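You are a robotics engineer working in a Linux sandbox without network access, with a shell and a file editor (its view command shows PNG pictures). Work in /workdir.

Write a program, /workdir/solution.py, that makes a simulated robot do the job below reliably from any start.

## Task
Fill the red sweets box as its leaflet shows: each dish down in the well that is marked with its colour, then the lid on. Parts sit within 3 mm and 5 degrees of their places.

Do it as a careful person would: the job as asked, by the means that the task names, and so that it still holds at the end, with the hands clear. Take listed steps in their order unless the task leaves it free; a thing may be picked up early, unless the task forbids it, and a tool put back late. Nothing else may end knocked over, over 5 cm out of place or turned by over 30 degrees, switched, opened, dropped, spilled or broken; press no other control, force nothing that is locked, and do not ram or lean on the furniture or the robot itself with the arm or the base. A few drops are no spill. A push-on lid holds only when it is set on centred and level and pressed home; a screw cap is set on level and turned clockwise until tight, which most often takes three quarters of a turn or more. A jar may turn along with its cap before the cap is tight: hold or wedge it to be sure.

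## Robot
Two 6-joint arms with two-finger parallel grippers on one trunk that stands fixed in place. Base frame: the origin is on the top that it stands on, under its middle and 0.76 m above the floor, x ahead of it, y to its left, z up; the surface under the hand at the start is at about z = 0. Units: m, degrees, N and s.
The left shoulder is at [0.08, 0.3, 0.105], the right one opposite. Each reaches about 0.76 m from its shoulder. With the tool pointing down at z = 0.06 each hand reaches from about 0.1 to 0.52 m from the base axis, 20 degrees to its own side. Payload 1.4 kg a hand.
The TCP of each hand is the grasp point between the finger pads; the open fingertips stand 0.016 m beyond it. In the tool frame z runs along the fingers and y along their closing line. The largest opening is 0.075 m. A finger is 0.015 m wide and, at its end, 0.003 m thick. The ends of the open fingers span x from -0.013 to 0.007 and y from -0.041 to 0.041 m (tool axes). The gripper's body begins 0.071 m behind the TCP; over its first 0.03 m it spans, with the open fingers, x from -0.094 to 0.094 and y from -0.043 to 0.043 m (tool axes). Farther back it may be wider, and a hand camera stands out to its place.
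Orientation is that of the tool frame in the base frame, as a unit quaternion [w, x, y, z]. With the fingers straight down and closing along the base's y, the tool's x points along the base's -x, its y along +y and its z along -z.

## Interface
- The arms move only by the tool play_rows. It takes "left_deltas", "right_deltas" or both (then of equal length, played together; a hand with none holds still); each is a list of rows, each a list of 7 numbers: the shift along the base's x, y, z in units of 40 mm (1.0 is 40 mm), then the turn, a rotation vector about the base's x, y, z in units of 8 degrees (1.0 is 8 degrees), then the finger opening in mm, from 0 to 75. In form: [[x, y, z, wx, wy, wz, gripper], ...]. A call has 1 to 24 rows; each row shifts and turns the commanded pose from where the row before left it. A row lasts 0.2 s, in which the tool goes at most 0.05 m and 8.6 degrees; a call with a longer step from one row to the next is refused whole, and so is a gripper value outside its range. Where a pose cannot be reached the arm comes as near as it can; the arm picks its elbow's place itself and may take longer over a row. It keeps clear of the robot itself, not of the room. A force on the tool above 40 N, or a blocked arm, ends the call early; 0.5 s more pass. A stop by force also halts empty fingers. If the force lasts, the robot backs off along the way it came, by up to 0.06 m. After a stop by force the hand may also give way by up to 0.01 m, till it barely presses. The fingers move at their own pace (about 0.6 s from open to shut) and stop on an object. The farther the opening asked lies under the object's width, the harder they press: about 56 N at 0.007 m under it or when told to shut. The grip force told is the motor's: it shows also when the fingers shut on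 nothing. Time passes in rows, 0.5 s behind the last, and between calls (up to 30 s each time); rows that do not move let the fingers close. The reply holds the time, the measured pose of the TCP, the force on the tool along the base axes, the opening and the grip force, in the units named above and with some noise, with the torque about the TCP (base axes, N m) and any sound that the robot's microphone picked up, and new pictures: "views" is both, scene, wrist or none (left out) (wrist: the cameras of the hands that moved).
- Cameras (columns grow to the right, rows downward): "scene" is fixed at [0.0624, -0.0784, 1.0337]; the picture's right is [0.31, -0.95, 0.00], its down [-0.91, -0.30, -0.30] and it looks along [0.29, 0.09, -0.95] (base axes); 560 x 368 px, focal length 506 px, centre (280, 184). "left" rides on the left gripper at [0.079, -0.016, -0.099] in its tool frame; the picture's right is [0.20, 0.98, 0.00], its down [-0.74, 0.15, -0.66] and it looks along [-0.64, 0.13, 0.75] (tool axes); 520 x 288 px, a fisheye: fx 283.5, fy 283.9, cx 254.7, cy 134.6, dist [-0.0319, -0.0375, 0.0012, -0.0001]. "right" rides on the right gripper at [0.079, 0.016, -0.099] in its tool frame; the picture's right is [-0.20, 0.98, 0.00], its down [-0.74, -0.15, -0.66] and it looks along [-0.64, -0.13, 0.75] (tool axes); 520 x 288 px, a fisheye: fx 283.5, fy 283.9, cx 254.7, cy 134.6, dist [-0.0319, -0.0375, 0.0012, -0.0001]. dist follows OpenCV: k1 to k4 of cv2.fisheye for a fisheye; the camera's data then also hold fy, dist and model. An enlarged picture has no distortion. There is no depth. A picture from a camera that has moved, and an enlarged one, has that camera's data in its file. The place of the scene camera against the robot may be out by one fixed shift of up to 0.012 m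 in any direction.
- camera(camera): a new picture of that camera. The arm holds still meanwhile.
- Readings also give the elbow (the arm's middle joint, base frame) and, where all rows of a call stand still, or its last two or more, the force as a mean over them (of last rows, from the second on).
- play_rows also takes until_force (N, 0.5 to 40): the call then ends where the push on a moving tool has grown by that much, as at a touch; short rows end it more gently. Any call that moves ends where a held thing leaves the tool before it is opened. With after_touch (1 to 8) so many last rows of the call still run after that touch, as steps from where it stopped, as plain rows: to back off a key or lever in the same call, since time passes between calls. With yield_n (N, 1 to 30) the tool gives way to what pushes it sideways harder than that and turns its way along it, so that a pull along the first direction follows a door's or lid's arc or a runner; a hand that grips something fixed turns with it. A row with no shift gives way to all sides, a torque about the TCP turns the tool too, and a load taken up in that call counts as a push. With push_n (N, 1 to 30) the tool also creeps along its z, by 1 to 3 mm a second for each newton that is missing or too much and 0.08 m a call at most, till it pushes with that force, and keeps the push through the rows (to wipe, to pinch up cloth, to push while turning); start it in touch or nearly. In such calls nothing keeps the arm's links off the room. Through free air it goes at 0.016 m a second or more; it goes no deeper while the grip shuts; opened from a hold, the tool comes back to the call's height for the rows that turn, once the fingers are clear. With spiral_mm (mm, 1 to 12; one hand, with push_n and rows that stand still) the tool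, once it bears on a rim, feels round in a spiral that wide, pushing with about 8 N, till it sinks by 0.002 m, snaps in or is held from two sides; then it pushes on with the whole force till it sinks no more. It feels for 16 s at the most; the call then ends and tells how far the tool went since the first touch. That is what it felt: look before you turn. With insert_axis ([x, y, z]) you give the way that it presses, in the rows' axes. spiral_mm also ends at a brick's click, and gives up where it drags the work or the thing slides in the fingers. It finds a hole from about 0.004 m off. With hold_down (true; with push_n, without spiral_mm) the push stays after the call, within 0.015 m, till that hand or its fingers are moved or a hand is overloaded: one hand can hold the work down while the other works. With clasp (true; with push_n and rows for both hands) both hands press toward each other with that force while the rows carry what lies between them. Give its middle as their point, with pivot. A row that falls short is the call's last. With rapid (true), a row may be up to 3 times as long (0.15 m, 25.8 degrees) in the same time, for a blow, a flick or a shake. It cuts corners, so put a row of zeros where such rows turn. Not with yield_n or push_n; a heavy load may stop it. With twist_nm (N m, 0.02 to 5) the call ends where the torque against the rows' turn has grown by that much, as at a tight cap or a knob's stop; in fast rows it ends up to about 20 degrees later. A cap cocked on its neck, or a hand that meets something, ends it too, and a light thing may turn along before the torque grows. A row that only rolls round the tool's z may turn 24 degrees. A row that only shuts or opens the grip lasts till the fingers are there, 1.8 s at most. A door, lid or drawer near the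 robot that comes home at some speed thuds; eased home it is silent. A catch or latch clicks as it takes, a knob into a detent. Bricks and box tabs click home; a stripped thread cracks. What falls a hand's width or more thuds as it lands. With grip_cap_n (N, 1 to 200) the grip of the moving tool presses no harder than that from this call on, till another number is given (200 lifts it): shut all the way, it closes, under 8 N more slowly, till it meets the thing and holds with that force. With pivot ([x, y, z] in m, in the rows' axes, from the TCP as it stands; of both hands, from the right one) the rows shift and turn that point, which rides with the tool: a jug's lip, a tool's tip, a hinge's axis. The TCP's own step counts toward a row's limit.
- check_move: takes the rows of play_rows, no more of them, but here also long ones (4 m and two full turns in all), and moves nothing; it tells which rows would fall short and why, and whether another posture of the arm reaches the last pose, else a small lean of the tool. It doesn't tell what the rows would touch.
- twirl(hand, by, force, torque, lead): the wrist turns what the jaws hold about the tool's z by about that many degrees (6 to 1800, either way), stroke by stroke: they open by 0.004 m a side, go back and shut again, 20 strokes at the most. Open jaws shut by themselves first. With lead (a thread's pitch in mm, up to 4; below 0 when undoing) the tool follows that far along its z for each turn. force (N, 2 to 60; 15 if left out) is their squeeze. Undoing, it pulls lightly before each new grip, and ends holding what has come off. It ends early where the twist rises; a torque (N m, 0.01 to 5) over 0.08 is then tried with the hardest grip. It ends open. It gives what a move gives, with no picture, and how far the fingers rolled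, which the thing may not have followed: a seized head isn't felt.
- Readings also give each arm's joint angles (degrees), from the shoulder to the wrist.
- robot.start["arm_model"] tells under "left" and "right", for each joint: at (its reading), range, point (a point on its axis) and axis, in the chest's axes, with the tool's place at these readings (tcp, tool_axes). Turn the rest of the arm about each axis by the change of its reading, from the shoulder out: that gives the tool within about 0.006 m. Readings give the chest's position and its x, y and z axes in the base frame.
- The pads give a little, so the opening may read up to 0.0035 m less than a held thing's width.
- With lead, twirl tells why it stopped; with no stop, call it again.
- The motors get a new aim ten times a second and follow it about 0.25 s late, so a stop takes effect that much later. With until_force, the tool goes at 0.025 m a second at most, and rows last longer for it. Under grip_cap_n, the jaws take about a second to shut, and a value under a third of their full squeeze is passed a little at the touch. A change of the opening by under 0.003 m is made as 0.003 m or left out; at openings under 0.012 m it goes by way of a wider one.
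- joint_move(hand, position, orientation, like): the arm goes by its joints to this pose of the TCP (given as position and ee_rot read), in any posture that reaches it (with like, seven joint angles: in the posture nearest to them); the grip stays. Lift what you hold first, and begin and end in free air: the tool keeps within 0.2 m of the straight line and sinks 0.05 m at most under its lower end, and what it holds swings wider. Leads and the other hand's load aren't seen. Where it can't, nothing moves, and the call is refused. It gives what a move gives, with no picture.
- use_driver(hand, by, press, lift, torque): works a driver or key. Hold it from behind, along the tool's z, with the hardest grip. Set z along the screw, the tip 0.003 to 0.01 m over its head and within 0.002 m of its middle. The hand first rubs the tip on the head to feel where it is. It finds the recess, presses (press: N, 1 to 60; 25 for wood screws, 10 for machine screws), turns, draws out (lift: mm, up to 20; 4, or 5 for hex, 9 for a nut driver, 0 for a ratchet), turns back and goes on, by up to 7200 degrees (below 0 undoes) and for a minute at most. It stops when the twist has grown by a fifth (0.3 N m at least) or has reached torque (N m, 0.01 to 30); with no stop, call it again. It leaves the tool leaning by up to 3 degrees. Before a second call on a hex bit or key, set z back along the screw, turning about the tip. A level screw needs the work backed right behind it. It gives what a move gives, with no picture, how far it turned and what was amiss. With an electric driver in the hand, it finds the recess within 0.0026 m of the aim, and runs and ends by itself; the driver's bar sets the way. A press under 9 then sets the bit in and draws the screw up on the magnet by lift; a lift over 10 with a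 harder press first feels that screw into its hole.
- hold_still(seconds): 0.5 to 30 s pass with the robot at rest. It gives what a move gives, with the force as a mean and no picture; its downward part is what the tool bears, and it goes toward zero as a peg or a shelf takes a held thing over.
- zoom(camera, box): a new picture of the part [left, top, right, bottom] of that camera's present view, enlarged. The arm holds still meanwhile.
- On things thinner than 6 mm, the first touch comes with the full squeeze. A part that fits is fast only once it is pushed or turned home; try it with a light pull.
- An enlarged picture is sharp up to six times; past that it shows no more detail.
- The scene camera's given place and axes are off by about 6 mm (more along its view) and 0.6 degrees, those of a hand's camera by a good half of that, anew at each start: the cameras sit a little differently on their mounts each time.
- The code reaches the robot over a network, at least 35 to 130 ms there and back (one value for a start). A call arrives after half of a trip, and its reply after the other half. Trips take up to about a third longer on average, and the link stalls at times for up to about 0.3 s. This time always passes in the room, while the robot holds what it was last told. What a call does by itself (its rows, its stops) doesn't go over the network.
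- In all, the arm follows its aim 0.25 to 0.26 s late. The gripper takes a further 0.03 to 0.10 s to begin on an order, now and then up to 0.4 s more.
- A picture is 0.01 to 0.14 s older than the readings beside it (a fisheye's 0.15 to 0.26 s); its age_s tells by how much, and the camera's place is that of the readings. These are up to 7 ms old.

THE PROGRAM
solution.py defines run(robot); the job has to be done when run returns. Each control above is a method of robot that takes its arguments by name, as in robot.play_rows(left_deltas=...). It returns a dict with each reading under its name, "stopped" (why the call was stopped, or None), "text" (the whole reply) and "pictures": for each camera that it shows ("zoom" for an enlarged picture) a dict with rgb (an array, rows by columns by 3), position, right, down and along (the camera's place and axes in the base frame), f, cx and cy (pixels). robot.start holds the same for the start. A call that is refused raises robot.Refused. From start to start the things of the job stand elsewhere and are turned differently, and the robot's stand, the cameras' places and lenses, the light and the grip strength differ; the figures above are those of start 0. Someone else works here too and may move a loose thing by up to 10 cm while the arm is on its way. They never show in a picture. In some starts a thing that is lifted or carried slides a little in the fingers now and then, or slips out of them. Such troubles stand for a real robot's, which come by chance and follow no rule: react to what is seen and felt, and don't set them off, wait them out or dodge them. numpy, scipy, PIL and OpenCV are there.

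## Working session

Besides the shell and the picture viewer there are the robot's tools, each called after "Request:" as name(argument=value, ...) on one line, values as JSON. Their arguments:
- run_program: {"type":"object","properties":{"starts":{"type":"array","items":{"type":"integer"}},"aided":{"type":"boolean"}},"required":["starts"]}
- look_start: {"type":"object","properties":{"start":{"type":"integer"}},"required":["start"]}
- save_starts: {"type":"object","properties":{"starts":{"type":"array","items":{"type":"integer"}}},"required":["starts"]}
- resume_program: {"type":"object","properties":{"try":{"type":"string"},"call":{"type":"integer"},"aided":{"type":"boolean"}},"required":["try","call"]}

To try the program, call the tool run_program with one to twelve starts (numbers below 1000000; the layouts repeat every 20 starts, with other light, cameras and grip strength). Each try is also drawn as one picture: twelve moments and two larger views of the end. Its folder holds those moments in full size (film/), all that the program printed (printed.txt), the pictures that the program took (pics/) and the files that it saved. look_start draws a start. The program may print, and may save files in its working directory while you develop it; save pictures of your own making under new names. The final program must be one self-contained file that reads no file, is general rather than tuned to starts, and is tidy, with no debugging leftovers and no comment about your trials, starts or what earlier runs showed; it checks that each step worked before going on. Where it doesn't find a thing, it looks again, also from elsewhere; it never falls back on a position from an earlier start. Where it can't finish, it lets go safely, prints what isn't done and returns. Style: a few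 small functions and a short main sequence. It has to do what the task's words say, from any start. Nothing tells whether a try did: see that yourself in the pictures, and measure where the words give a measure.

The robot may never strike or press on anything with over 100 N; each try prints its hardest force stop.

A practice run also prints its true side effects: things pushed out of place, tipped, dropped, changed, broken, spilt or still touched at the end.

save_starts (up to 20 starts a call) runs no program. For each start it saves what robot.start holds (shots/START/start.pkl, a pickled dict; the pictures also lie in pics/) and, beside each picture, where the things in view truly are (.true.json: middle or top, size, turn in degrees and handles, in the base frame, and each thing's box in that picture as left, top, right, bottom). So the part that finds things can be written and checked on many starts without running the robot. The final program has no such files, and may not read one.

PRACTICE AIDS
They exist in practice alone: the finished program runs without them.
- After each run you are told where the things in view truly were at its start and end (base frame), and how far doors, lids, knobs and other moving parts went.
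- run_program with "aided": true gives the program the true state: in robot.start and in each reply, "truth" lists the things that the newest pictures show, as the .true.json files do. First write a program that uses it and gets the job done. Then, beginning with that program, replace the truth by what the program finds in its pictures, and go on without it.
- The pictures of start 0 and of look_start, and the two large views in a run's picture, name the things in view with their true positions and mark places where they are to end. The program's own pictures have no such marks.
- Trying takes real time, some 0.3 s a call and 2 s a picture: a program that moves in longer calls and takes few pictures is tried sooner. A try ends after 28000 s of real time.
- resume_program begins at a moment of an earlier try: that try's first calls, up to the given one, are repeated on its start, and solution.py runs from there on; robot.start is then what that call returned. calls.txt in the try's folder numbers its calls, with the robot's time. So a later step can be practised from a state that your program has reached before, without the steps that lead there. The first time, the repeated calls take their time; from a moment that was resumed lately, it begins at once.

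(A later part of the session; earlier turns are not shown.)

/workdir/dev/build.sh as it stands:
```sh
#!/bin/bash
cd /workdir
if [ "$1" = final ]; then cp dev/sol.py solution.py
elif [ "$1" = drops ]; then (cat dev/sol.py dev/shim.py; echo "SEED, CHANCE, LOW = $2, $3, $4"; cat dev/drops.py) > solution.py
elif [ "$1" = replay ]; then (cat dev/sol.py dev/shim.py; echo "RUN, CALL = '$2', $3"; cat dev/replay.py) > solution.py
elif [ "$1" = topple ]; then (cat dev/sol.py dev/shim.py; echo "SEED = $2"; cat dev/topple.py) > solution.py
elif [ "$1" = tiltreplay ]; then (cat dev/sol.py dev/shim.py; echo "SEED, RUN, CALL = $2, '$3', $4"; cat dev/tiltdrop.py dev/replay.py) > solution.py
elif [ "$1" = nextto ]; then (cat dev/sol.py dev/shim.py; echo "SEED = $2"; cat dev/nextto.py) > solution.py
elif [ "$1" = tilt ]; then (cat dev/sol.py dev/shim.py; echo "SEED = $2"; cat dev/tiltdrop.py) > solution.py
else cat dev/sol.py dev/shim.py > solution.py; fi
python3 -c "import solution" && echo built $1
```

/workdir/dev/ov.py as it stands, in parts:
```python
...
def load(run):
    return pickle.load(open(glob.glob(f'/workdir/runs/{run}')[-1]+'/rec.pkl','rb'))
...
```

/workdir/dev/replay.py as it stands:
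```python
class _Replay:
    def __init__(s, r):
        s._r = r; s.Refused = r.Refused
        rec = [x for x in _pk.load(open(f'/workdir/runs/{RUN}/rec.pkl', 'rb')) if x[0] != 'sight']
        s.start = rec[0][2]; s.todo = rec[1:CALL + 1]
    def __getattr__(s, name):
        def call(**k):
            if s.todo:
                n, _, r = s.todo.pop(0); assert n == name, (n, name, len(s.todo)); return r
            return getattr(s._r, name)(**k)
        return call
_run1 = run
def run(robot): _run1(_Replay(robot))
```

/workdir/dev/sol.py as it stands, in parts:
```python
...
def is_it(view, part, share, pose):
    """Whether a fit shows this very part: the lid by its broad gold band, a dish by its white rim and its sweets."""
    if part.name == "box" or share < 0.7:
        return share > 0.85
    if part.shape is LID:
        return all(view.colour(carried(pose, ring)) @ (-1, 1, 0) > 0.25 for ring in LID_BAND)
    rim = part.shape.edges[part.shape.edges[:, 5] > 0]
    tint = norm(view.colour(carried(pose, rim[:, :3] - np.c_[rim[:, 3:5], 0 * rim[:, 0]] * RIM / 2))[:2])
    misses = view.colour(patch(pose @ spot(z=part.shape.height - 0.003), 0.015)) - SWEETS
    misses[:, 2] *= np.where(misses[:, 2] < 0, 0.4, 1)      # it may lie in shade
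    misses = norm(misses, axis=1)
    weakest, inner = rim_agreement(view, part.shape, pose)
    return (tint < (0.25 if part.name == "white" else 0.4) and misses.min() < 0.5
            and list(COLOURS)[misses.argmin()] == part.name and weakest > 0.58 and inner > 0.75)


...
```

Request:
save_starts(starts=[1020,1021,1022,1023,1024,1025,1026,1027,1028,1029,1030,1031,1032,1033,1034,1035,1036,1037,1038,1039])

```text
shots/1020: start.pkl, pics/000_scene.true.json, pics/000_right.true.json, pics/000_left.true.json
shots/1021: start.pkl, pics/000_scene.true.json, pics/000_right.true.json, pics/000_left.true.json
shots/1022: start.pkl, pics/000_scene.true.json, pics/000_right.true.json, pics/000_left.true.json
shots/1023: start.pkl, pics/000_scene.true.json, pics/000_right.true.json, pics/000_left.true.json
shots/1024: start.pkl, pics/000_scene.true.json, pics/000_right.true.json, pics/000_left.true.json
shots/1025: start.pkl, pics/000_scene.true.json, pics/000_right.true.json, pics/000_left.true.json
shots/1026: start.pkl, pics/000_scene.true.json, pics/000_right.true.json, pics/000_left.true.json
shots/1027: start.pkl, pics/000_scene.true.json, pics/000_right.true.json, pics/000_left.true.json
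shots/1028: start.pkl, pics/000_scene.true.json, pics/000_right.true.json, pics/000_left.true.json
shots/1029: start.pkl, pics/000_scene.true.json, pics/000_right.true.json, pics/000_left.true.json
shots/1030: start.pkl, pics/000_scene.true.json, pics/000_right.true.json, pics/000_left.true.json
shots/1031: start.pkl, pics/000_scene.true.json, pics/000_right.true.json, pics/000_left.true.json
shots/1032: start.pkl, pics/000_scene.true.json, pics/000_right.true.json, pics/000_left.true.json
shots/1033: start.pkl, pics/000_scene.true.json, pics/000_right.true.json, pics/000_left.true.json
shots/1034: start.pkl, pics/000_scene.true.json, pics/000_right.true.json, pics/000_left.true.json
shots/1035: start.pkl, pics/000_scene.true.json, pics/000_right.true.json, pics/000_left.true.json
shots/1036: start.pkl, pics/000_scene.true.json, pics/000_right.true.json, pics/000_left.true.json
shots/1037: start.pkl, pics/000_scene.true.json, pics/000_right.true.json, pics/000_left.true.json
shots/1038: start.pkl, pics/000_scene.true.json, pics/000_right.true.json, pics/000_left.true.json
shots/1039: start.pkl, pics/000_scene.true.json, pics/000_right.true.json, pics/000_left.true.json
```

Request:
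save_starts(starts=[1040,1041,1042,1043,1044,1045,1046,1047,1048,1049,1050,1051,1052,1053,1054,1055,1056,1057,1058,1059])

```text
shots/1040: start.pkl, pics/000_scene.true.json, pics/000_right.true.json, pics/000_left.true.json
shots/1041: start.pkl, pics/000_scene.true.json, pics/000_right.true.json, pics/000_left.true.json
shots/1042: start.pkl, pics/000_scene.true.json, pics/000_right.true.json, pics/000_left.true.json
shots/1043: start.pkl, pics/000_scene.true.json, pics/000_right.true.json, pics/000_left.true.json
shots/1044: start.pkl, pics/000_scene.true.json, pics/000_right.true.json, pics/000_left.true.json
shots/1045: start.pkl, pics/000_scene.true.json, pics/000_right.true.json, pics/000_left.true.json
shots/1046: start.pkl, pics/000_scene.true.json, pics/000_right.true.json, pics/000_left.true.json
shots/1047: start.pkl, pics/000_scene.true.json, pics/000_right.true.json, pics/000_left.true.json
shots/1048: start.pkl, pics/000_scene.true.json, pics/000_right.true.json, pics/000_left.true.json
shots/1049: start.pkl, pics/000_scene.true.json, pics/000_right.true.json, pics/000_left.true.json
shots/1050: start.pkl, pics/000_scene.true.json, pics/000_right.true.json, pics/000_left.true.json
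shots/1051: start.pkl, pics/000_scene.true.json, pics/000_right.true.json, pics/000_left.true.json
shots/1052: start.pkl, pics/000_scene.true.json, pics/000_right.true.json, pics/000_left.true.json
shots/1053: start.pkl, pics/000_scene.true.json, pics/000_right.true.json, pics/000_left.true.json
shots/1054: start.pkl, pics/000_scene.true.json, pics/000_right.true.json, pics/000_left.true.json
shots/1055: start.pkl, pics/000_scene.true.json, pics/000_right.true.json, pics/000_left.true.json
shots/1056: start.pkl, pics/000_scene.true.json, pics/000_right.true.json, pics/000_left.true.json
shots/1057: start.pkl, pics/000_scene.true.json, pics/000_right.true.json, pics/000_left.true.json
shots/1058: start.pkl, pics/000_scene.true.json, pics/000_right.true.json, pics/000_left.true.json
shots/1059: start.pkl, pics/000_scene.true.json, pics/000_right.true.json, pics/000_left.true.json
```

Request:
save_starts(starts=[1060,1061,1062,1063,1064,1065,1066,1067,1068,1069,1070,1071,1072,1073,1074,1075,1076,1077,1078,1079])

```text
shots/1060: start.pkl, pics/000_scene.true.json, pics/000_right.true.json, pics/000_left.true.json
shots/1061: start.pkl, pics/000_scene.true.json, pics/000_right.true.json, pics/000_left.true.json
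shots/1062: start.pkl, pics/000_scene.true.json, pics/000_right.true.json, pics/000_left.true.json
shots/1063: start.pkl, pics/000_scene.true.json, pics/000_right.true.json, pics/000_left.true.json
shots/1064: start.pkl, pics/000_scene.true.json, pics/000_right.true.json, pics/000_left.true.json
shots/1065: start.pkl, pics/000_scene.true.json, pics/000_right.true.json, pics/000_left.true.json
shots/1066: start.pkl, pics/000_scene.true.json, pics/000_right.true.json, pics/000_left.true.json
shots/1067: start.pkl, pics/000_scene.true.json, pics/000_right.true.json, pics/000_left.true.json
shots/1068: start.pkl, pics/000_scene.true.json, pics/000_right.true.json, pics/000_left.true.json
shots/1069: start.pkl, pics/000_scene.true.json, pics/000_right.true.json, pics/000_left.true.json
shots/1070: start.pkl, pics/000_scene.true.json, pics/000_right.true.json, pics/000_left.true.json
shots/1071: start.pkl, pics/000_scene.true.json, pics/000_right.true.json, pics/000_left.true.json
shots/1072: start.pkl, pics/000_scene.true.json, pics/000_right.true.json, pics/000_left.true.json
shots/1073: start.pkl, pics/000_scene.true.json, pics/000_right.true.json, pics/000_left.true.json
shots/1074: start.pkl, pics/000_scene.true.json, pics/000_right.true.json, pics/000_left.true.json
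shots/1075: start.pkl, pics/000_scene.true.json, pics/000_right.true.json, pics/000_left.true.json
shots/1076: start.pkl, pics/000_scene.true.json, pics/000_right.true.json, pics/000_left.true.json
shots/1077: start.pkl, pics/000_scene.true.json, pics/000_right.true.json, pics/000_left.true.json
shots/1078: start.pkl, pics/000_scene.true.json, pics/000_right.true.json, pics/000_left.true.json
shots/1079: start.pkl, pics/000_scene.true.json, pics/000_right.true.json, pics/000_left.true.json
```

Request:
save_starts(starts=[1080,1081,1082,1083,1084,1085,1086,1087,1088,1089,1090,1091,1092,1093,1094,1095,1096,1097,1098,1099])

```text
shots/1080: start.pkl, pics/000_scene.true.json, pics/000_right.true.json, pics/000_left.true.json
shots/1081: start.pkl, pics/000_scene.true.json, pics/000_right.true.json, pics/000_left.true.json
shots/1082: start.pkl, pics/000_scene.true.json, pics/000_right.true.json, pics/000_left.true.json
shots/1083: start.pkl, pics/000_scene.true.json, pics/000_right.true.json, pics/000_left.true.json
shots/1084: start.pkl, pics/000_scene.true.json, pics/000_right.true.json, pics/000_left.true.json
shots/1085: start.pkl, pics/000_scene.true.json, pics/000_right.true.json, pics/000_left.true.json
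shots/1086: start.pkl, pics/000_scene.true.json, pics/000_right.true.json, pics/000_left.true.json
shots/1087: start.pkl, pics/000_scene.true.json, pics/000_right.true.json, pics/000_left.true.json
shots/1088: start.pkl, pics/000_scene.true.json, pics/000_right.true.json, pics/000_left.true.json
shots/1089: start.pkl, pics/000_scene.true.json, pics/000_right.true.json, pics/000_left.true.json
shots/1090: start.pkl, pics/000_scene.true.json, pics/000_right.true.json, pics/000_left.true.json
shots/1091: start.pkl, pics/000_scene.true.json, pics/000_right.true.json, pics/000_left.true.json
shots/1092: start.pkl, pics/000_scene.true.json, pics/000_right.true.json, pics/000_left.true.json
shots/1093: start.pkl, pics/000_scene.true.json, pics/000_right.true.json, pics/000_left.true.json
shots/1094: start.pkl, pics/000_scene.true.json, pics/000_right.true.json, pics/000_left.true.json
shots/1095: start.pkl, pics/000_scene.true.json, pics/000_right.true.json, pics/000_left.true.json
shots/1096: start.pkl, pics/000_scene.true.json, pics/000_right.true.json, pics/000_left.true.json
shots/1097: start.pkl, pics/000_scene.true.json, pics/000_right.true.json, pics/000_left.true.json
shots/1098: start.pkl, pics/000_scene.true.json, pics/000_right.true.json, pics/000_left.true.json
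shots/1099: start.pkl, pics/000_scene.true.json, pics/000_right.true.json, pics/000_left.true.json
```

Request:
save_starts(starts=[1100,1101,1102,1103,1104,1105,1106,1107,1108,1109,1110,1111,1112,1113,1114,1115,1116,1117,1118,1119])

```text
shots/1100: start.pkl, pics/000_scene.true.json, pics/000_right.true.json, pics/000_left.true.json
shots/1101: start.pkl, pics/000_scene.true.json, pics/000_right.true.json, pics/000_left.true.json
shots/1102: start.pkl, pics/000_scene.true.json, pics/000_right.true.json, pics/000_left.true.json
shots/1103: start.pkl, pics/000_scene.true.json, pics/000_right.true.json, pics/000_left.true.json
shots/1104: start.pkl, pics/000_scene.true.json, pics/000_right.true.json, pics/000_left.true.json
shots/1105: start.pkl, pics/000_scene.true.json, pics/000_right.true.json, pics/000_left.true.json
shots/1106: start.pkl, pics/000_scene.true.json, pics/000_right.true.json, pics/000_left.true.json
shots/1107: start.pkl, pics/000_scene.true.json, pics/000_right.true.json, pics/000_left.true.json
shots/1108: start.pkl, pics/000_scene.true.json, pics/000_right.true.json, pics/000_left.true.json
shots/1109: start.pkl, pics/000_scene.true.json, pics/000_right.true.json, pics/000_left.true.json
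shots/1110: start.pkl, pics/000_scene.true.json, pics/000_right.true.json, pics/000_left.true.json
shots/1111: start.pkl, pics/000_scene.true.json, pics/000_right.true.json, pics/000_left.true.json
shots/1112: start.pkl, pics/000_scene.true.json, pics/000_right.true.json, pics/000_left.true.json
shots/1113: start.pkl, pics/000_scene.true.json, pics/000_right.true.json, pics/000_left.true.json
shots/1114: start.pkl, pics/000_scene.true.json, pics/000_right.true.json, pics/000_left.true.json
shots/1115: start.pkl, pics/000_scene.true.json, pics/000_right.true.json, pics/000_left.true.json
shots/1116: start.pkl, pics/000_scene.true.json, pics/000_right.true.json, pics/000_left.true.json
shots/1117: start.pkl, pics/000_scene.true.json, pics/000_right.true.json, pics/000_left.true.json
shots/1118: start.pkl, pics/000_scene.true.json, pics/000_right.true.json, pics/000_left.true.json
shots/1119: start.pkl, pics/000_scene.true.json, pics/000_right.true.json, pics/000_left.true.json
```

```bash
cd /workdir; sed -i 's/@ (-1, 1, 0) > 0.25 for ring/@ (-1, 1, 0) > 0.28 for ring/' dev/sol.py; cat > dev/t56.py <<'EOF'
import pickle,glob,json,numpy as np,cv2
np.set_printoptions(precision=2,suppress=True,linewidth=200)
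def stats(pics):
    out={}
    for cam in ('scene','left','right'):
        im=pics[cam]['rgb'].astype(np.float32); m=np.median(im.reshape(-1,3),axis=0); g=im.mean(2)
        hf=g-cv2.GaussianBlur(g,(0,0),1); mf=cv2.GaussianBlur(g,(0,0),1)-cv2.GaussianBlur(g,(0,0),3)
        out.update({cam+' bright':m[1],cam+' rg':np.log(m[0]/m[1]),cam+' gb':np.log(m[1]/m[2]),cam+' noise':np.median(abs(hf))/m[1]*100,cam+' sharp':np.percentile(abs(hf),99.5)/np.percentile(abs(mf),99.5),cam+' clip':np.mean(im.max(2)>250)})
    return out
S={int(d.split('/')[-1]):stats(pickle.load(open(d+'/start.pkl','rb'))['pictures']) for d in glob.glob('/workdir/shots/1???')}
try: O=pickle.load(open('/workdir/tmp/ostats.pkl','rb'))
except Exception:
    O={int(s):stats(pickle.load(open(r+'/rec.pkl','rb'))[0][2]['pictures']) for s,r in json.load(open('/workdir/tmp/runs.json')).items()}; pickle.dump(O,open('/workdir/tmp/ostats.pkl','wb'))
for k in next(iter(S.values())):
    o=sorted(S,key=lambda s:S[s][k]); v=[x[k] for x in O.values()]
    print(f'{k:13s} run so far {min(v):.2f}..{max(v):.2f}  low',[(s,round(float(S[s][k]),2)) for s in o[:2]],'high',[(s,round(float(S[s][k]),2)) for s in o[-2:]])
EOF
python3 dev/t56.py
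```

```text
scene bright  run so far 72.00..168.00  low [(1003, 58.0), (1023, 78.0)] high [(1107, 159.0), (1098, 173.0)]
scene rg      run so far -0.01..0.28  low [(1014, -0.01), (1018, -0.01)] high [(1101, 0.18), (1051, 0.18)]
scene gb      run so far 0.02..0.23  low [(1052, 0.06), (1044, 0.06)] high [(1103, 0.23), (1051, 0.29)]
scene noise   run so far 0.45..1.62  low [(1013, 0.48), (1020, 0.49)] high [(1067, 1.95), (1003, 2.14)]
scene sharp   run so far 0.73..1.70  low [(1073, 0.79), (1110, 0.81)] high [(1037, 1.69), (1119, 1.7)]
scene clip    run so far 0.00..0.08  low [(1050, 0.0), (1074, 0.0)] high [(1061, 0.06), (1004, 0.07)]
left bright   run so far 70.00..139.00  low [(1113, 54.0), (1101, 76.0)] high [(1021, 120.0), (1089, 123.0)]
left rg       run so far 0.05..0.26  low [(1080, 0.05), (1011, 0.06)] high [(1071, 0.25), (1027, 0.25)]
left gb       run so far 0.10..0.31  low [(1021, 0.11), (1068, 0.12)] high [(1060, 0.3), (1084, 0.31)]
left noise    run so far 0.50..1.86  low [(1038, 0.47), (1071, 0.47)] high [(1117, 1.82), (1026, 1.82)]
left sharp    run so far 0.40..0.89  low [(1028, 0.39), (1105, 0.39)] high [(1096, 0.93), (1082, 0.96)]
left clip     run so far 0.00..0.06  low [(1009, 0.0), (1085, 0.0)] high [(1071, 0.03), (1115, 0.05)]
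right bright  run so far 91.00..170.00  low [(1017, 87.0), (1014, 95.0)] high [(1038, 172.0), (1031, 175.0)]
right rg      run so far 0.01..0.25  low [(1080, -0.01), (1003, 0.01)] high [(1027, 0.22), (1056, 0.25)]
right gb      run so far 0.05..0.32  low [(1012, 0.05), (1080, 0.06)] high [(1117, 0.28), (1084, 0.3)]
right noise   run so far 0.36..1.53  low [(1055, 0.35), (1096, 0.35)] high [(1014, 1.49), (1017, 1.56)]
right sharp   run so far 0.39..1.04  low [(1010, 0.39), (1083, 0.4)] high [(1038, 1.05), (1111, 1.06)]
right clip    run so far 0.00..0.14  low [(1085, 0.0), (1078, 0.0)] high [(1004, 0.12), (1084, 0.13)]
```

```bash
cd /workdir; grep -n "0.28 for ring" dev/sol.py; cp dev/sol.py dev/sol_v11.py; dev/build.sh
```

```text
402:        return all(view.colour(carried(pose, ring)) @ (-1, 1, 0) > 0.28 for ring in LID_BAND)
built
```

Request:
run_program(starts=[1003,1113,1098,1051,1084,1027,1004,1014,1028,1073,1117,308])

```text
start 1003: the program ran to its end; ended at 694 s after 394 calls; force stops 0; side effects: none; picture: runs/042_start1003/film.png
truly, at the start (base frame, m): sweets box base middle [0.307, 0.005, 0.011], turned -4.0 degrees; coconut dish middle [0.205, 0.2, 0.015], turned -92.0 degrees; melon seed dish middle [0.448, 0.199, 0.015], turned -84.0 degrees; winter melon dish middle [0.193, 0.319, 0.015], turned 157.0 degrees; kumquat dish middle [0.339, 0.2, 0.015], turned -85.0 degrees; tamarind dish middle [0.332, 0.33, 0.015], turned -67.0 degrees; ginger dish middle [0.433, 0.351, 0.015], turned -77.0 degrees; lotus seed dish middle [0.492, -0.165, 0.023], turned -84.0 degrees; sweets box lid middle [0.301, -0.318, 0.041], turned -95.0 degrees; sweets box leaflet middle [0.614, 0.115, 0.133], turned -89.0 degrees
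truly, at the end (base frame, m): sweets box base middle [0.307, 0.005, 0.011], turned -4.0 degrees; coconut dish middle [0.311, 0.07, 0.027], turned -4.0 degrees; melon seed dish middle [0.254, 0.04, 0.027], turned 56.0 degrees; winter melon dish middle [0.249, -0.023, 0.027], turned 116.0 degrees; kumquat dish middle [0.302, -0.059, 0.027], turned 176.0 degrees; tamarind dish middle [0.36, -0.031, 0.027], turned -124.0 degrees; ginger dish middle [0.364, 0.034, 0.027], turned -64.0 degrees; lotus seed dish middle [0.307, 0.005, 0.035], turned -64.0 degrees; sweets box lid middle [0.306, 0.006, 0.053], turned -64.0 degrees
red: it slipped out of the fingers
The box is filled and closed.
calls 394 cpu 180

start 1113: the program ran to its end; ended at 342 s after 275 calls; force stops 0; side effects: none; picture: runs/042_start1113/film.png
truly, at the start (base frame, m): sweets box base middle [0.355, 0.0, 0.011], turned -90.0 degrees; coconut dish middle [0.152, 0.05, 0.015], turned -159.0 degrees; melon seed dish middle [0.437, 0.197, 0.015], turned -99.0 degrees; winter melon dish middle [0.233, 0.281, 0.015], turned -103.0 degrees; kumquat dish middle [0.355, 0.19, 0.015], turned -88.0 degrees; tamarind dish middle [0.352, 0.346, 0.015], turned -103.0 degrees; ginger dish middle [0.503, 0.328, 0.015], turned -71.0 degrees; lotus seed dish middle [0.47, -0.165, 0.023], turned -80.0 degrees; sweets box lid middle [0.284, -0.295, 0.041], turned -97.0 degrees; sweets box leaflet middle [0.628, 0.022, 0.133], turned -90.0 degrees; dining chair middle [0.55, 0.403, -0.342], turned 0.0 degrees
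truly, at the end (base frame, m): sweets box base middle [0.355, 0.0, 0.011], turned -90.0 degrees; coconut dish middle [0.42, -0.001, 0.027], turned -90.0 degrees; melon seed dish middle [0.386, 0.056, 0.027], turned -30.0 degrees; winter melon dish middle [0.323, 0.056, 0.027], turned 30.0 degrees; kumquat dish middle [0.29, 0.0, 0.027], turned 90.0 degrees; tamarind dish middle [0.322, -0.055, 0.027], turned 150.0 degrees; ginger dish middle [0.387, -0.056, 0.027], turned -150.0 degrees; lotus seed dish middle [0.354, 0.0, 0.035], turned -90.0 degrees; sweets box lid middle [0.355, -0.001, 0.053], turned -30.0 degrees
The box is filled and closed.
calls 275 cpu 45

start 1098: the program ran to its end; ended at 390 s after 307 calls; force stops 0; side effects: none; picture: runs/042_start1098/film.png
truly, at the start (base frame, m): sweets box base middle [0.355, 0.0, 0.011], turned -90.0 degrees; coconut dish middle [0.149, 0.129, 0.015], turned 108.0 degrees; melon seed dish middle [0.465, 0.193, 0.015], turned -94.0 degrees; winter melon dish middle [0.213, 0.273, 0.015], turned -70.0 degrees; kumquat dish middle [0.145, -0.019, 0.015], turned -177.0 degrees; tamarind dish middle [0.346, 0.223, 0.015], turned -76.0 degrees; ginger dish middle [0.523, 0.349, 0.015], turned -104.0 degrees; lotus seed dish middle [0.415, -0.201, 0.023], turned -84.0 degrees; sweets box lid middle [0.253, -0.271, 0.041], turned 89.0 degrees; sweets box leaflet middle [0.63, 0.04, 0.133], turned -88.0 degrees
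truly, at the end (base frame, m): sweets box base middle [0.355, 0.0, 0.011], turned -90.0 degrees; coconut dish middle [0.419, -0.001, 0.027], turned -90.0 degrees; melon seed dish middle [0.387, 0.056, 0.027], turned -30.0 degrees; winter melon dish middle [0.323, 0.056, 0.027], turned 30.0 degrees; kumquat dish middle [0.29, 0.001, 0.027], turned 90.0 degrees; tamarind dish middle [0.323, -0.055, 0.027], turned 150.0 degrees; ginger dish middle [0.387, -0.056, 0.027], turned -150.0 degrees; lotus seed dish middle [0.355, -0.001, 0.035], turned -90.0 degrees; sweets box lid middle [0.355, -0.001, 0.053], turned 150.0 degrees
yellow: it is not where it was
The box is filled and closed.
calls 307 cpu 47

start 1051: the program ran to its end; ended at 364 s after 290 calls; force stops 0; side effects: none; picture: runs/042_start1051/film.png
truly, at the start (base frame, m): sweets box base middle [0.355, 0.0, 0.011], turned -90.0 degrees; coconut dish middle [0.179, 0.113, 0.015], turned -8.0 degrees; melon seed dish middle [0.45, 0.206, 0.015], turned -89.0 degrees; winter melon dish middle [0.265, 0.325, 0.015], turned -90.0 degrees; kumquat dish middle [0.345, 0.204, 0.015], turned -87.0 degrees; tamarind dish middle [0.167, 0.231, 0.015], turned 69.0 degrees; ginger dish middle [0.51, 0.348, 0.015], turned -87.0 degrees; lotus seed dish middle [0.47, -0.165, 0.023], turned -80.0 degrees; sweets box lid middle [0.237, -0.278, 0.041], turned -95.0 degrees; sweets box leaflet middle [0.622, 0.047, 0.133], turned -88.0 degrees
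truly, at the end (base frame, m): sweets box base middle [0.355, 0.0, 0.011], turned -90.0 degrees; coconut dish middle [0.419, 0.0, 0.027], turned -90.0 degrees; melon seed dish middle [0.387, 0.055, 0.027], turned -30.0 degrees; winter melon dish middle [0.323, 0.055, 0.027], turned 30.0 degrees; kumquat dish middle [0.291, 0.0, 0.027], turned 90.0 degrees; tamarind dish middle [0.323, -0.055, 0.027], turned 150.0 degrees; ginger dish middle [0.387, -0.056, 0.027], turned -150.0 degrees; lotus seed dish middle [0.355, 0.0, 0.035], turned -90.0 degrees; sweets box lid middle [0.355, -0.001, 0.053], turned -30.0 degrees
white: it is not where it was
The box is filled and closed.
calls 290 cpu 45

start 1084: the program ran to its end; ended at 348 s after 339 calls; force stops 0; side effects: none; picture: runs/042_start1084/film.png
truly, at the start (base frame, m): sweets box base middle [0.355, 0.0, 0.011], turned -90.0 degrees; coconut dish middle [0.169, 0.092, 0.015], turned -32.0 degrees; melon seed dish middle [0.455, 0.198, 0.015], turned -95.0 degrees; winter melon dish middle [0.17, 0.305, 0.015], turned -93.0 degrees; kumquat dish middle [0.289, 0.201, 0.015], turned -107.0 degrees; tamarind dish middle [0.33, 0.353, 0.015], turned -91.0 degrees; ginger dish middle [0.445, 0.365, 0.015], turned -85.0 degrees; lotus seed dish middle [0.47, -0.165, 0.023], turned -80.0 degrees; sweets box lid middle [0.319, -0.277, 0.041], turned -88.0 degrees; sweets box leaflet middle [0.615, 0.065, 0.133], turned -90.0 degrees
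truly, at the end (base frame, m): sweets box base middle [0.355, 0.0, 0.011], turned -90.0 degrees; coconut dish middle [0.419, 0.0, 0.027], turned -90.0 degrees; melon seed dish middle [0.387, 0.056, 0.027], turned -30.0 degrees; winter melon dish middle [0.323, 0.056, 0.027], turned 30.0 degrees; kumquat dish middle [0.291, 0.0, 0.027], turned 90.0 degrees; tamarind dish middle [0.322, -0.055, 0.027], turned 150.0 degrees; ginger dish middle [0.388, -0.056, 0.027], turned -150.0 degrees; lotus seed dish middle [0.355, 0.0, 0.035], turned -90.0 degrees; sweets box lid middle [0.355, -0.001, 0.053], turned -30.0 degrees
The box is filled and closed.
calls 339 cpu 40

start 1027: the program ran to its end; ended at 371 s after 304 calls; force stops 0; side effects: none; picture: runs/042_start1027/film.png
truly, at the start (base frame, m): sweets box base middle [0.355, 0.0, 0.011], turned -90.0 degrees; coconut dish middle [0.213, 0.269, 0.015], turned -163.0 degrees; melon seed dish middle [0.441, 0.191, 0.015], turned -86.0 degrees; winter melon dish middle [0.173, 0.384, 0.015], turned -159.0 degrees; kumquat dish middle [0.364, 0.207, 0.015], turned -89.0 degrees; tamarind dish middle [0.339, 0.348, 0.015], turned -94.0 degrees; ginger dish middle [0.491, 0.352, 0.015], turned -105.0 degrees; lotus seed dish middle [0.471, -0.165, 0.023], turned -81.0 degrees; sweets box lid middle [0.302, -0.291, 0.041], turned -97.0 degrees; sweets box leaflet middle [0.626, 0.024, 0.133], turned -92.0 degrees
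truly, at the end (base frame, m): sweets box base middle [0.355, 0.0, 0.011], turned -90.0 degrees; coconut dish middle [0.419, 0.0, 0.027], turned -90.0 degrees; melon seed dish middle [0.387, 0.056, 0.027], turned -30.0 degrees; winter melon dish middle [0.324, 0.056, 0.027], turned 30.0 degrees; kumquat dish middle [0.291, 0.0, 0.027], turned 90.0 degrees; tamarind dish middle [0.322, -0.055, 0.027], turned 150.0 degrees; ginger dish middle [0.387, -0.056, 0.027], turned -150.0 degrees; lotus seed dish middle [0.355, 0.0, 0.035], turned -90.0 degrees; sweets box lid middle [0.354, -0.001, 0.053], turned -30.0 degrees
red: it is not where it was
The box is filled and closed.
calls 304 cpu 49

start 1004: the program ran to its end; ended at 358 s after 340 calls; force stops 0; side effects: none; picture: runs/042_start1004/film.png
truly, at the start (base frame, m): sweets box base middle [0.355, 0.0, 0.011], turned -90.0 degrees; coconut dish middle [0.169, 0.092, 0.015], turned -32.0 degrees; melon seed dish middle [0.455, 0.198, 0.015], turned -95.0 degrees; winter melon dish middle [0.17, 0.305, 0.015], turned -93.0 degrees; kumquat dish middle [0.289, 0.201, 0.015], turned -107.0 degrees; tamarind dish middle [0.33, 0.353, 0.015], turned -91.0 degrees; ginger dish middle [0.445, 0.365, 0.015], turned -85.0 degrees; lotus seed dish middle [0.47, -0.165, 0.023], turned -80.0 degrees; sweets box lid middle [0.319, -0.277, 0.041], turned -88.0 degrees; sweets box leaflet middle [0.615, 0.065, 0.133], turned -90.0 degrees
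truly, at the end (base frame, m): sweets box base middle [0.355, 0.0, 0.011], turned -90.0 degrees; coconut dish middle [0.419, -0.001, 0.027], turned -90.0 degrees; melon seed dish middle [0.387, 0.055, 0.027], turned -30.0 degrees; winter melon dish middle [0.323, 0.056, 0.027], turned 30.0 degrees; kumquat dish middle [0.291, 0.0, 0.027], turned 90.0 degrees; tamarind dish middle [0.322, -0.055, 0.027], turned 150.0 degrees; ginger dish middle [0.388, -0.055, 0.027], turned -150.0 degrees; lotus seed dish middle [0.355, 0.0, 0.035], turned -90.0 degrees; sweets box lid middle [0.354, -0.001, 0.053], turned -30.0 degrees
green: it slipped out of the fingers
The box is filled and closed.
calls 340 cpu 49

start 1014: the program ran to its end; ended at 308 s after 254 calls; force stops 0; side effects: none; picture: runs/042_start1014/film.png
truly, at the start (base frame, m): sweets box base middle [0.355, 0.0, 0.011], turned -90.0 degrees; coconut dish middle [0.163, -0.076, 0.015], turned -99.0 degrees; melon seed dish middle [0.458, 0.201, 0.015], turned -99.0 degrees; winter melon dish middle [0.133, 0.135, 0.015], turned -129.0 degrees; kumquat dish middle [0.253, 0.199, 0.015], turned -118.0 degrees; tamarind dish middle [0.273, 0.344, 0.015], turned -110.0 degrees; ginger dish middle [0.42, 0.354, 0.015], turned -86.0 degrees; lotus seed dish middle [0.44, -0.164, 0.023], turned -86.0 degrees; sweets box lid middle [0.272, -0.311, 0.041], turned -93.0 degrees; sweets box leaflet middle [0.625, 0.093, 0.133], turned -91.0 degrees
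truly, at the end (base frame, m): sweets box base middle [0.355, 0.0, 0.011], turned -90.0 degrees; coconut dish middle [0.419, 0.0, 0.027], turned -90.0 degrees; melon seed dish middle [0.387, 0.055, 0.027], turned -30.0 degrees; winter melon dish middle [0.322, 0.055, 0.027], turned 30.0 degrees; kumquat dish middle [0.291, 0.0, 0.027], turned 90.0 degrees; tamarind dish middle [0.322, -0.055, 0.027], turned 150.0 degrees; ginger dish middle [0.387, -0.055, 0.027], turned -150.0 degrees; lotus seed dish middle [0.354, 0.0, 0.035], turned -90.0 degrees; sweets box lid middle [0.354, -0.001, 0.053], turned -30.0 degrees
The box is filled and closed.
calls 254 cpu 41

start 1028: the program ran to its end; ended at 332 s after 281 calls; force stops 0; side effects: none; picture: runs/042_start1028/film.png
truly, at the start (base frame, m): sweets box base middle [0.355, 0.0, 0.011], turned -90.0 degrees; coconut dish middle [0.163, -0.003, 0.015], turned -50.0 degrees; melon seed dish middle [0.445, 0.2, 0.015], turned -94.0 degrees; winter melon dish middle [0.195, 0.379, 0.015], turned 96.0 degrees; kumquat dish middle [0.261, 0.206, 0.015], turned -102.0 degrees; tamarind dish middle [0.302, 0.346, 0.015], turned -87.0 degrees; ginger dish middle [0.459, 0.338, 0.015], turned -98.0 degrees; lotus seed dish middle [0.466, -0.165, 0.023], turned -84.0 degrees; sweets box lid middle [0.274, -0.271, 0.041], turned -98.0 degrees; sweets box leaflet middle [0.624, 0.04, 0.133], turned -93.0 degrees
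truly, at the end (base frame, m): sweets box base middle [0.355, 0.0, 0.011], turned -90.0 degrees; coconut dish middle [0.419, 0.0, 0.027], turned -89.0 degrees; melon seed dish middle [0.387, 0.055, 0.027], turned -30.0 degrees; winter melon dish middle [0.323, 0.055, 0.027], turned 30.0 degrees; kumquat dish middle [0.292, 0.0, 0.027], turned 90.0 degrees; tamarind dish middle [0.322, -0.055, 0.027], turned 150.0 degrees; ginger dish middle [0.387, -0.056, 0.027], turned -150.0 degrees; lotus seed dish middle [0.355, 0.0, 0.035], turned -90.0 degrees; sweets box lid middle [0.354, 0.001, 0.053], turned -90.0 degrees
brown: it slipped out of the fingers
The box is filled and closed.
calls 281 cpu 52

start 1073: the program ran to its end; ended at 432 s after 314 calls; force stops 0; side effects: none; picture: runs/042_start1073/film.png
truly, at the start (base frame, m): sweets box base middle [0.355, 0.0, 0.011], turned -90.0 degrees; coconut dish middle [0.152, 0.05, 0.015], turned -159.0 degrees; melon seed dish middle [0.437, 0.197, 0.015], turned -99.0 degrees; winter melon dish middle [0.233, 0.281, 0.015], turned -103.0 degrees; kumquat dish middle [0.355, 0.19, 0.015], turned -88.0 degrees; tamarind dish middle [0.352, 0.346, 0.015], turned -103.0 degrees; ginger dish middle [0.503, 0.328, 0.015], turned -71.0 degrees; lotus seed dish middle [0.47, -0.165, 0.023], turned -80.0 degrees; sweets box lid middle [0.284, -0.295, 0.041], turned -97.0 degrees; sweets box leaflet middle [0.628, 0.022, 0.133], turned -90.0 degrees; dining chair middle [0.55, 0.403, -0.342], turned 0.0 degrees
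truly, at the end (base frame, m): sweets box base middle [0.355, 0.0, 0.011], turned -90.0 degrees; coconut dish middle [0.419, -0.001, 0.027], turned -90.0 degrees; melon seed dish middle [0.387, 0.056, 0.027], turned -29.0 degrees; winter melon dish middle [0.323, 0.056, 0.027], turned 30.0 degrees; kumquat dish middle [0.291, 0.0, 0.027], turned 90.0 degrees; tamarind dish middle [0.323, -0.055, 0.027], turned 150.0 degrees; ginger dish middle [0.386, -0.056, 0.027], turned -150.0 degrees; lotus seed dish middle [0.354, 0.0, 0.035], turned -90.0 degrees; sweets box lid middle [0.355, -0.001, 0.053], turned -30.0 degrees
The box is filled and closed.
calls 314 cpu 54

start 1117: the program ran to its end; ended at 350 s after 292 calls; force stops 0; side effects: none; picture: runs/042_start1117/film.png
truly, at the start (base frame, m): sweets box base middle [0.355, 0.0, 0.011], turned -90.0 degrees; coconut dish middle [0.16, 0.171, 0.015], turned -89.0 degrees; melon seed dish middle [0.442, 0.198, 0.015], turned -83.0 degrees; winter melon dish middle [0.202, 0.358, 0.015], turned -174.0 degrees; kumquat dish middle [0.342, 0.196, 0.015], turned -96.0 degrees; tamarind dish middle [0.311, 0.335, 0.015], turned -86.0 degrees; ginger dish middle [0.501, 0.329, 0.015], turned -103.0 degrees; lotus seed dish middle [0.47, -0.165, 0.023], turned -80.0 degrees; sweets box lid middle [0.308, -0.295, 0.041], turned -91.0 degrees; sweets box leaflet middle [0.622, 0.044, 0.133], turned -92.0 degrees
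truly, at the end (base frame, m): sweets box base middle [0.355, 0.0, 0.011], turned -90.0 degrees; coconut dish middle [0.419, -0.001, 0.027], turned -90.0 degrees; melon seed dish middle [0.387, 0.055, 0.027], turned -30.0 degrees; winter melon dish middle [0.323, 0.056, 0.027], turned 30.0 degrees; kumquat dish middle [0.291, 0.0, 0.027], turned 90.0 degrees; tamarind dish middle [0.322, -0.055, 0.027], turned 150.0 degrees; ginger dish middle [0.387, -0.056, 0.027], turned -150.0 degrees; lotus seed dish middle [0.355, 0.001, 0.035], turned -90.0 degrees; sweets box lid middle [0.354, -0.001, 0.053], turned -30.0 degrees
red: it is not where it was
The box is filled and closed.
calls 292 cpu 42

start 308: the program ran to its end; ended at 293 s after 235 calls; force stops 0; side effects: none; picture: runs/042_start308/film.png
truly, at the start (base frame, m): sweets box base middle [0.355, 0.0, 0.011], turned -90.0 degrees; coconut dish middle [0.163, -0.003, 0.015], turned -50.0 degrees; melon seed dish middle [0.445, 0.2, 0.015], turned -94.0 degrees; winter melon dish middle [0.195, 0.379, 0.015], turned 96.0 degrees; kumquat dish middle [0.261, 0.206, 0.015], turned -102.0 degrees; tamarind dish middle [0.302, 0.346, 0.015], turned -87.0 degrees; ginger dish middle [0.459, 0.338, 0.015], turned -98.0 degrees; lotus seed dish middle [0.466, -0.165, 0.023], turned -84.0 degrees; sweets box lid middle [0.274, -0.271, 0.041], turned -98.0 degrees; sweets box leaflet middle [0.624, 0.04, 0.133], turned -93.0 degrees
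truly, at the end (base frame, m): sweets box base middle [0.355, 0.0, 0.011], turned -90.0 degrees; coconut dish middle [0.419, 0.0, 0.027], turned -90.0 degrees; melon seed dish middle [0.388, 0.055, 0.027], turned -30.0 degrees; winter melon dish middle [0.324, 0.056, 0.027], turned 30.0 degrees; kumquat dish middle [0.29, 0.0, 0.027], turned 90.0 degrees; tamarind dish middle [0.322, -0.055, 0.027], turned 150.0 degrees; ginger dish middle [0.387, -0.056, 0.027], turned -150.0 degrees; lotus seed dish middle [0.355, 0.0, 0.035], turned -90.0 degrees; sweets box lid middle [0.354, 0.0, 0.053], turned -90.0 degrees
The box is filled and closed.
calls 235 cpu 37
```

```bash
cd /workdir; grep -nE "SETBACK|> bring|< survey|< find_again|study_box" runs/042_start1003/log.txt | cut -c1-420 | head -22; for r in runs/042_*; do echo $(basename $r) $(grep -m1 "< survey" $r/log.txt | cut -d']' -f1); done | tr '\n' ';'
```

```text
7:[27 54s] < survey box(296.9,-9.1,0.0 yaw 24.1 tilt 0.0,0.0) red(469.0,219.9,0.0 yaw 6.4 tilt 0.0,0.0) white(223.5,221.9,0.0 yaw -1.8 tilt 0.0,0.0) orange(360.0,218.8,0.0 yaw 5.1 tilt 0.0,0.0) green(210.4,340.7,0.0 yaw -112.2 tilt 0.0,0.0) yellow(451.7,371.7,0.0 yaw 14.1 tilt 0.0,0.0) brown(350.8,350.4,0.0 yaw 23.2 tilt 0.0,0.0) pink(514.6,-141.5,0.0 yaw 6.6 tilt 0.0,0.0) lid(326.5,-297.2,0.0 yaw -4.6 tilt 0.0,0.0)
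8:[27 54s] > bring red
9:  [27 54s] > study_box right
15:  [32 68s] < study_box (None, array([-0.9, -1.3,  0. ]), -1.2, array([  76.9,   17.7, -103.7]), array([0., 0., 0.]), [120, 60, -120, 180, 0, -60, 0])
16:  [32 68s] > study_box left
22:  [37 82s] < study_box (None, array([2.1, 1.5, 0. ]), -1.6, array([ 73.9, -15.1, -94.2]), array([0., 0., 0.]), [120, 60, -120, 180, 0, -60, 0])
42:    [51 102s] ! SETBACK lower_into_box it slipped out of the fingers
43:  [51 102s] ! SETBACK bring it slipped out of the fingers
55:[66 138s] < find_again ('(377.8,139.0,24.0 TOPPLED 90 axis -0.24,-0.97)', None)
59:  [67 138s] ! SETBACK check_seat it is not seen in its seat
60:[67 138s] > bring red
70:  [81 194s] < find_again ('(375.2,137.8,28.0 TOPPLED 90 axis -0.21,-0.98)', None)
81:[91 240s] > bring red
93:  [107 285s] < find_again ('(230.0,-151.5,28.0 TOPPLED 90 axis -1.00,-0.03)', None)
104:[117 329s] > bring red
114:  [131 363s] < find_again ('(229.0,-152.0,28.0 TOPPLED 90 axis -1.00,0.00)', None)
126:[142 410s] > bring red
167:[169 436s] > bring white
211:[197 473s] > bring orange
252:[222 499s] > bring green
280:[244 524s] > bring green
323:[273 548s] > bring yellow
042_start1003 [27 54s;042_start1004 [13 10s;042_start1014 [13 10s;042_start1027 [13 10s;042_start1028 [13 10s;042_start1051 [13 10s;042_start1073 [29 52s;042_start1084 [13 10s;042_start1098 [13 10s;042_start1113 [13 10s;042_start1117 [13 10s;042_start308 [13 10s;
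```

```bash
cd /workdir; dev/build.sh final; cmp solution.py dev/sol.py
```

```text
built final
```

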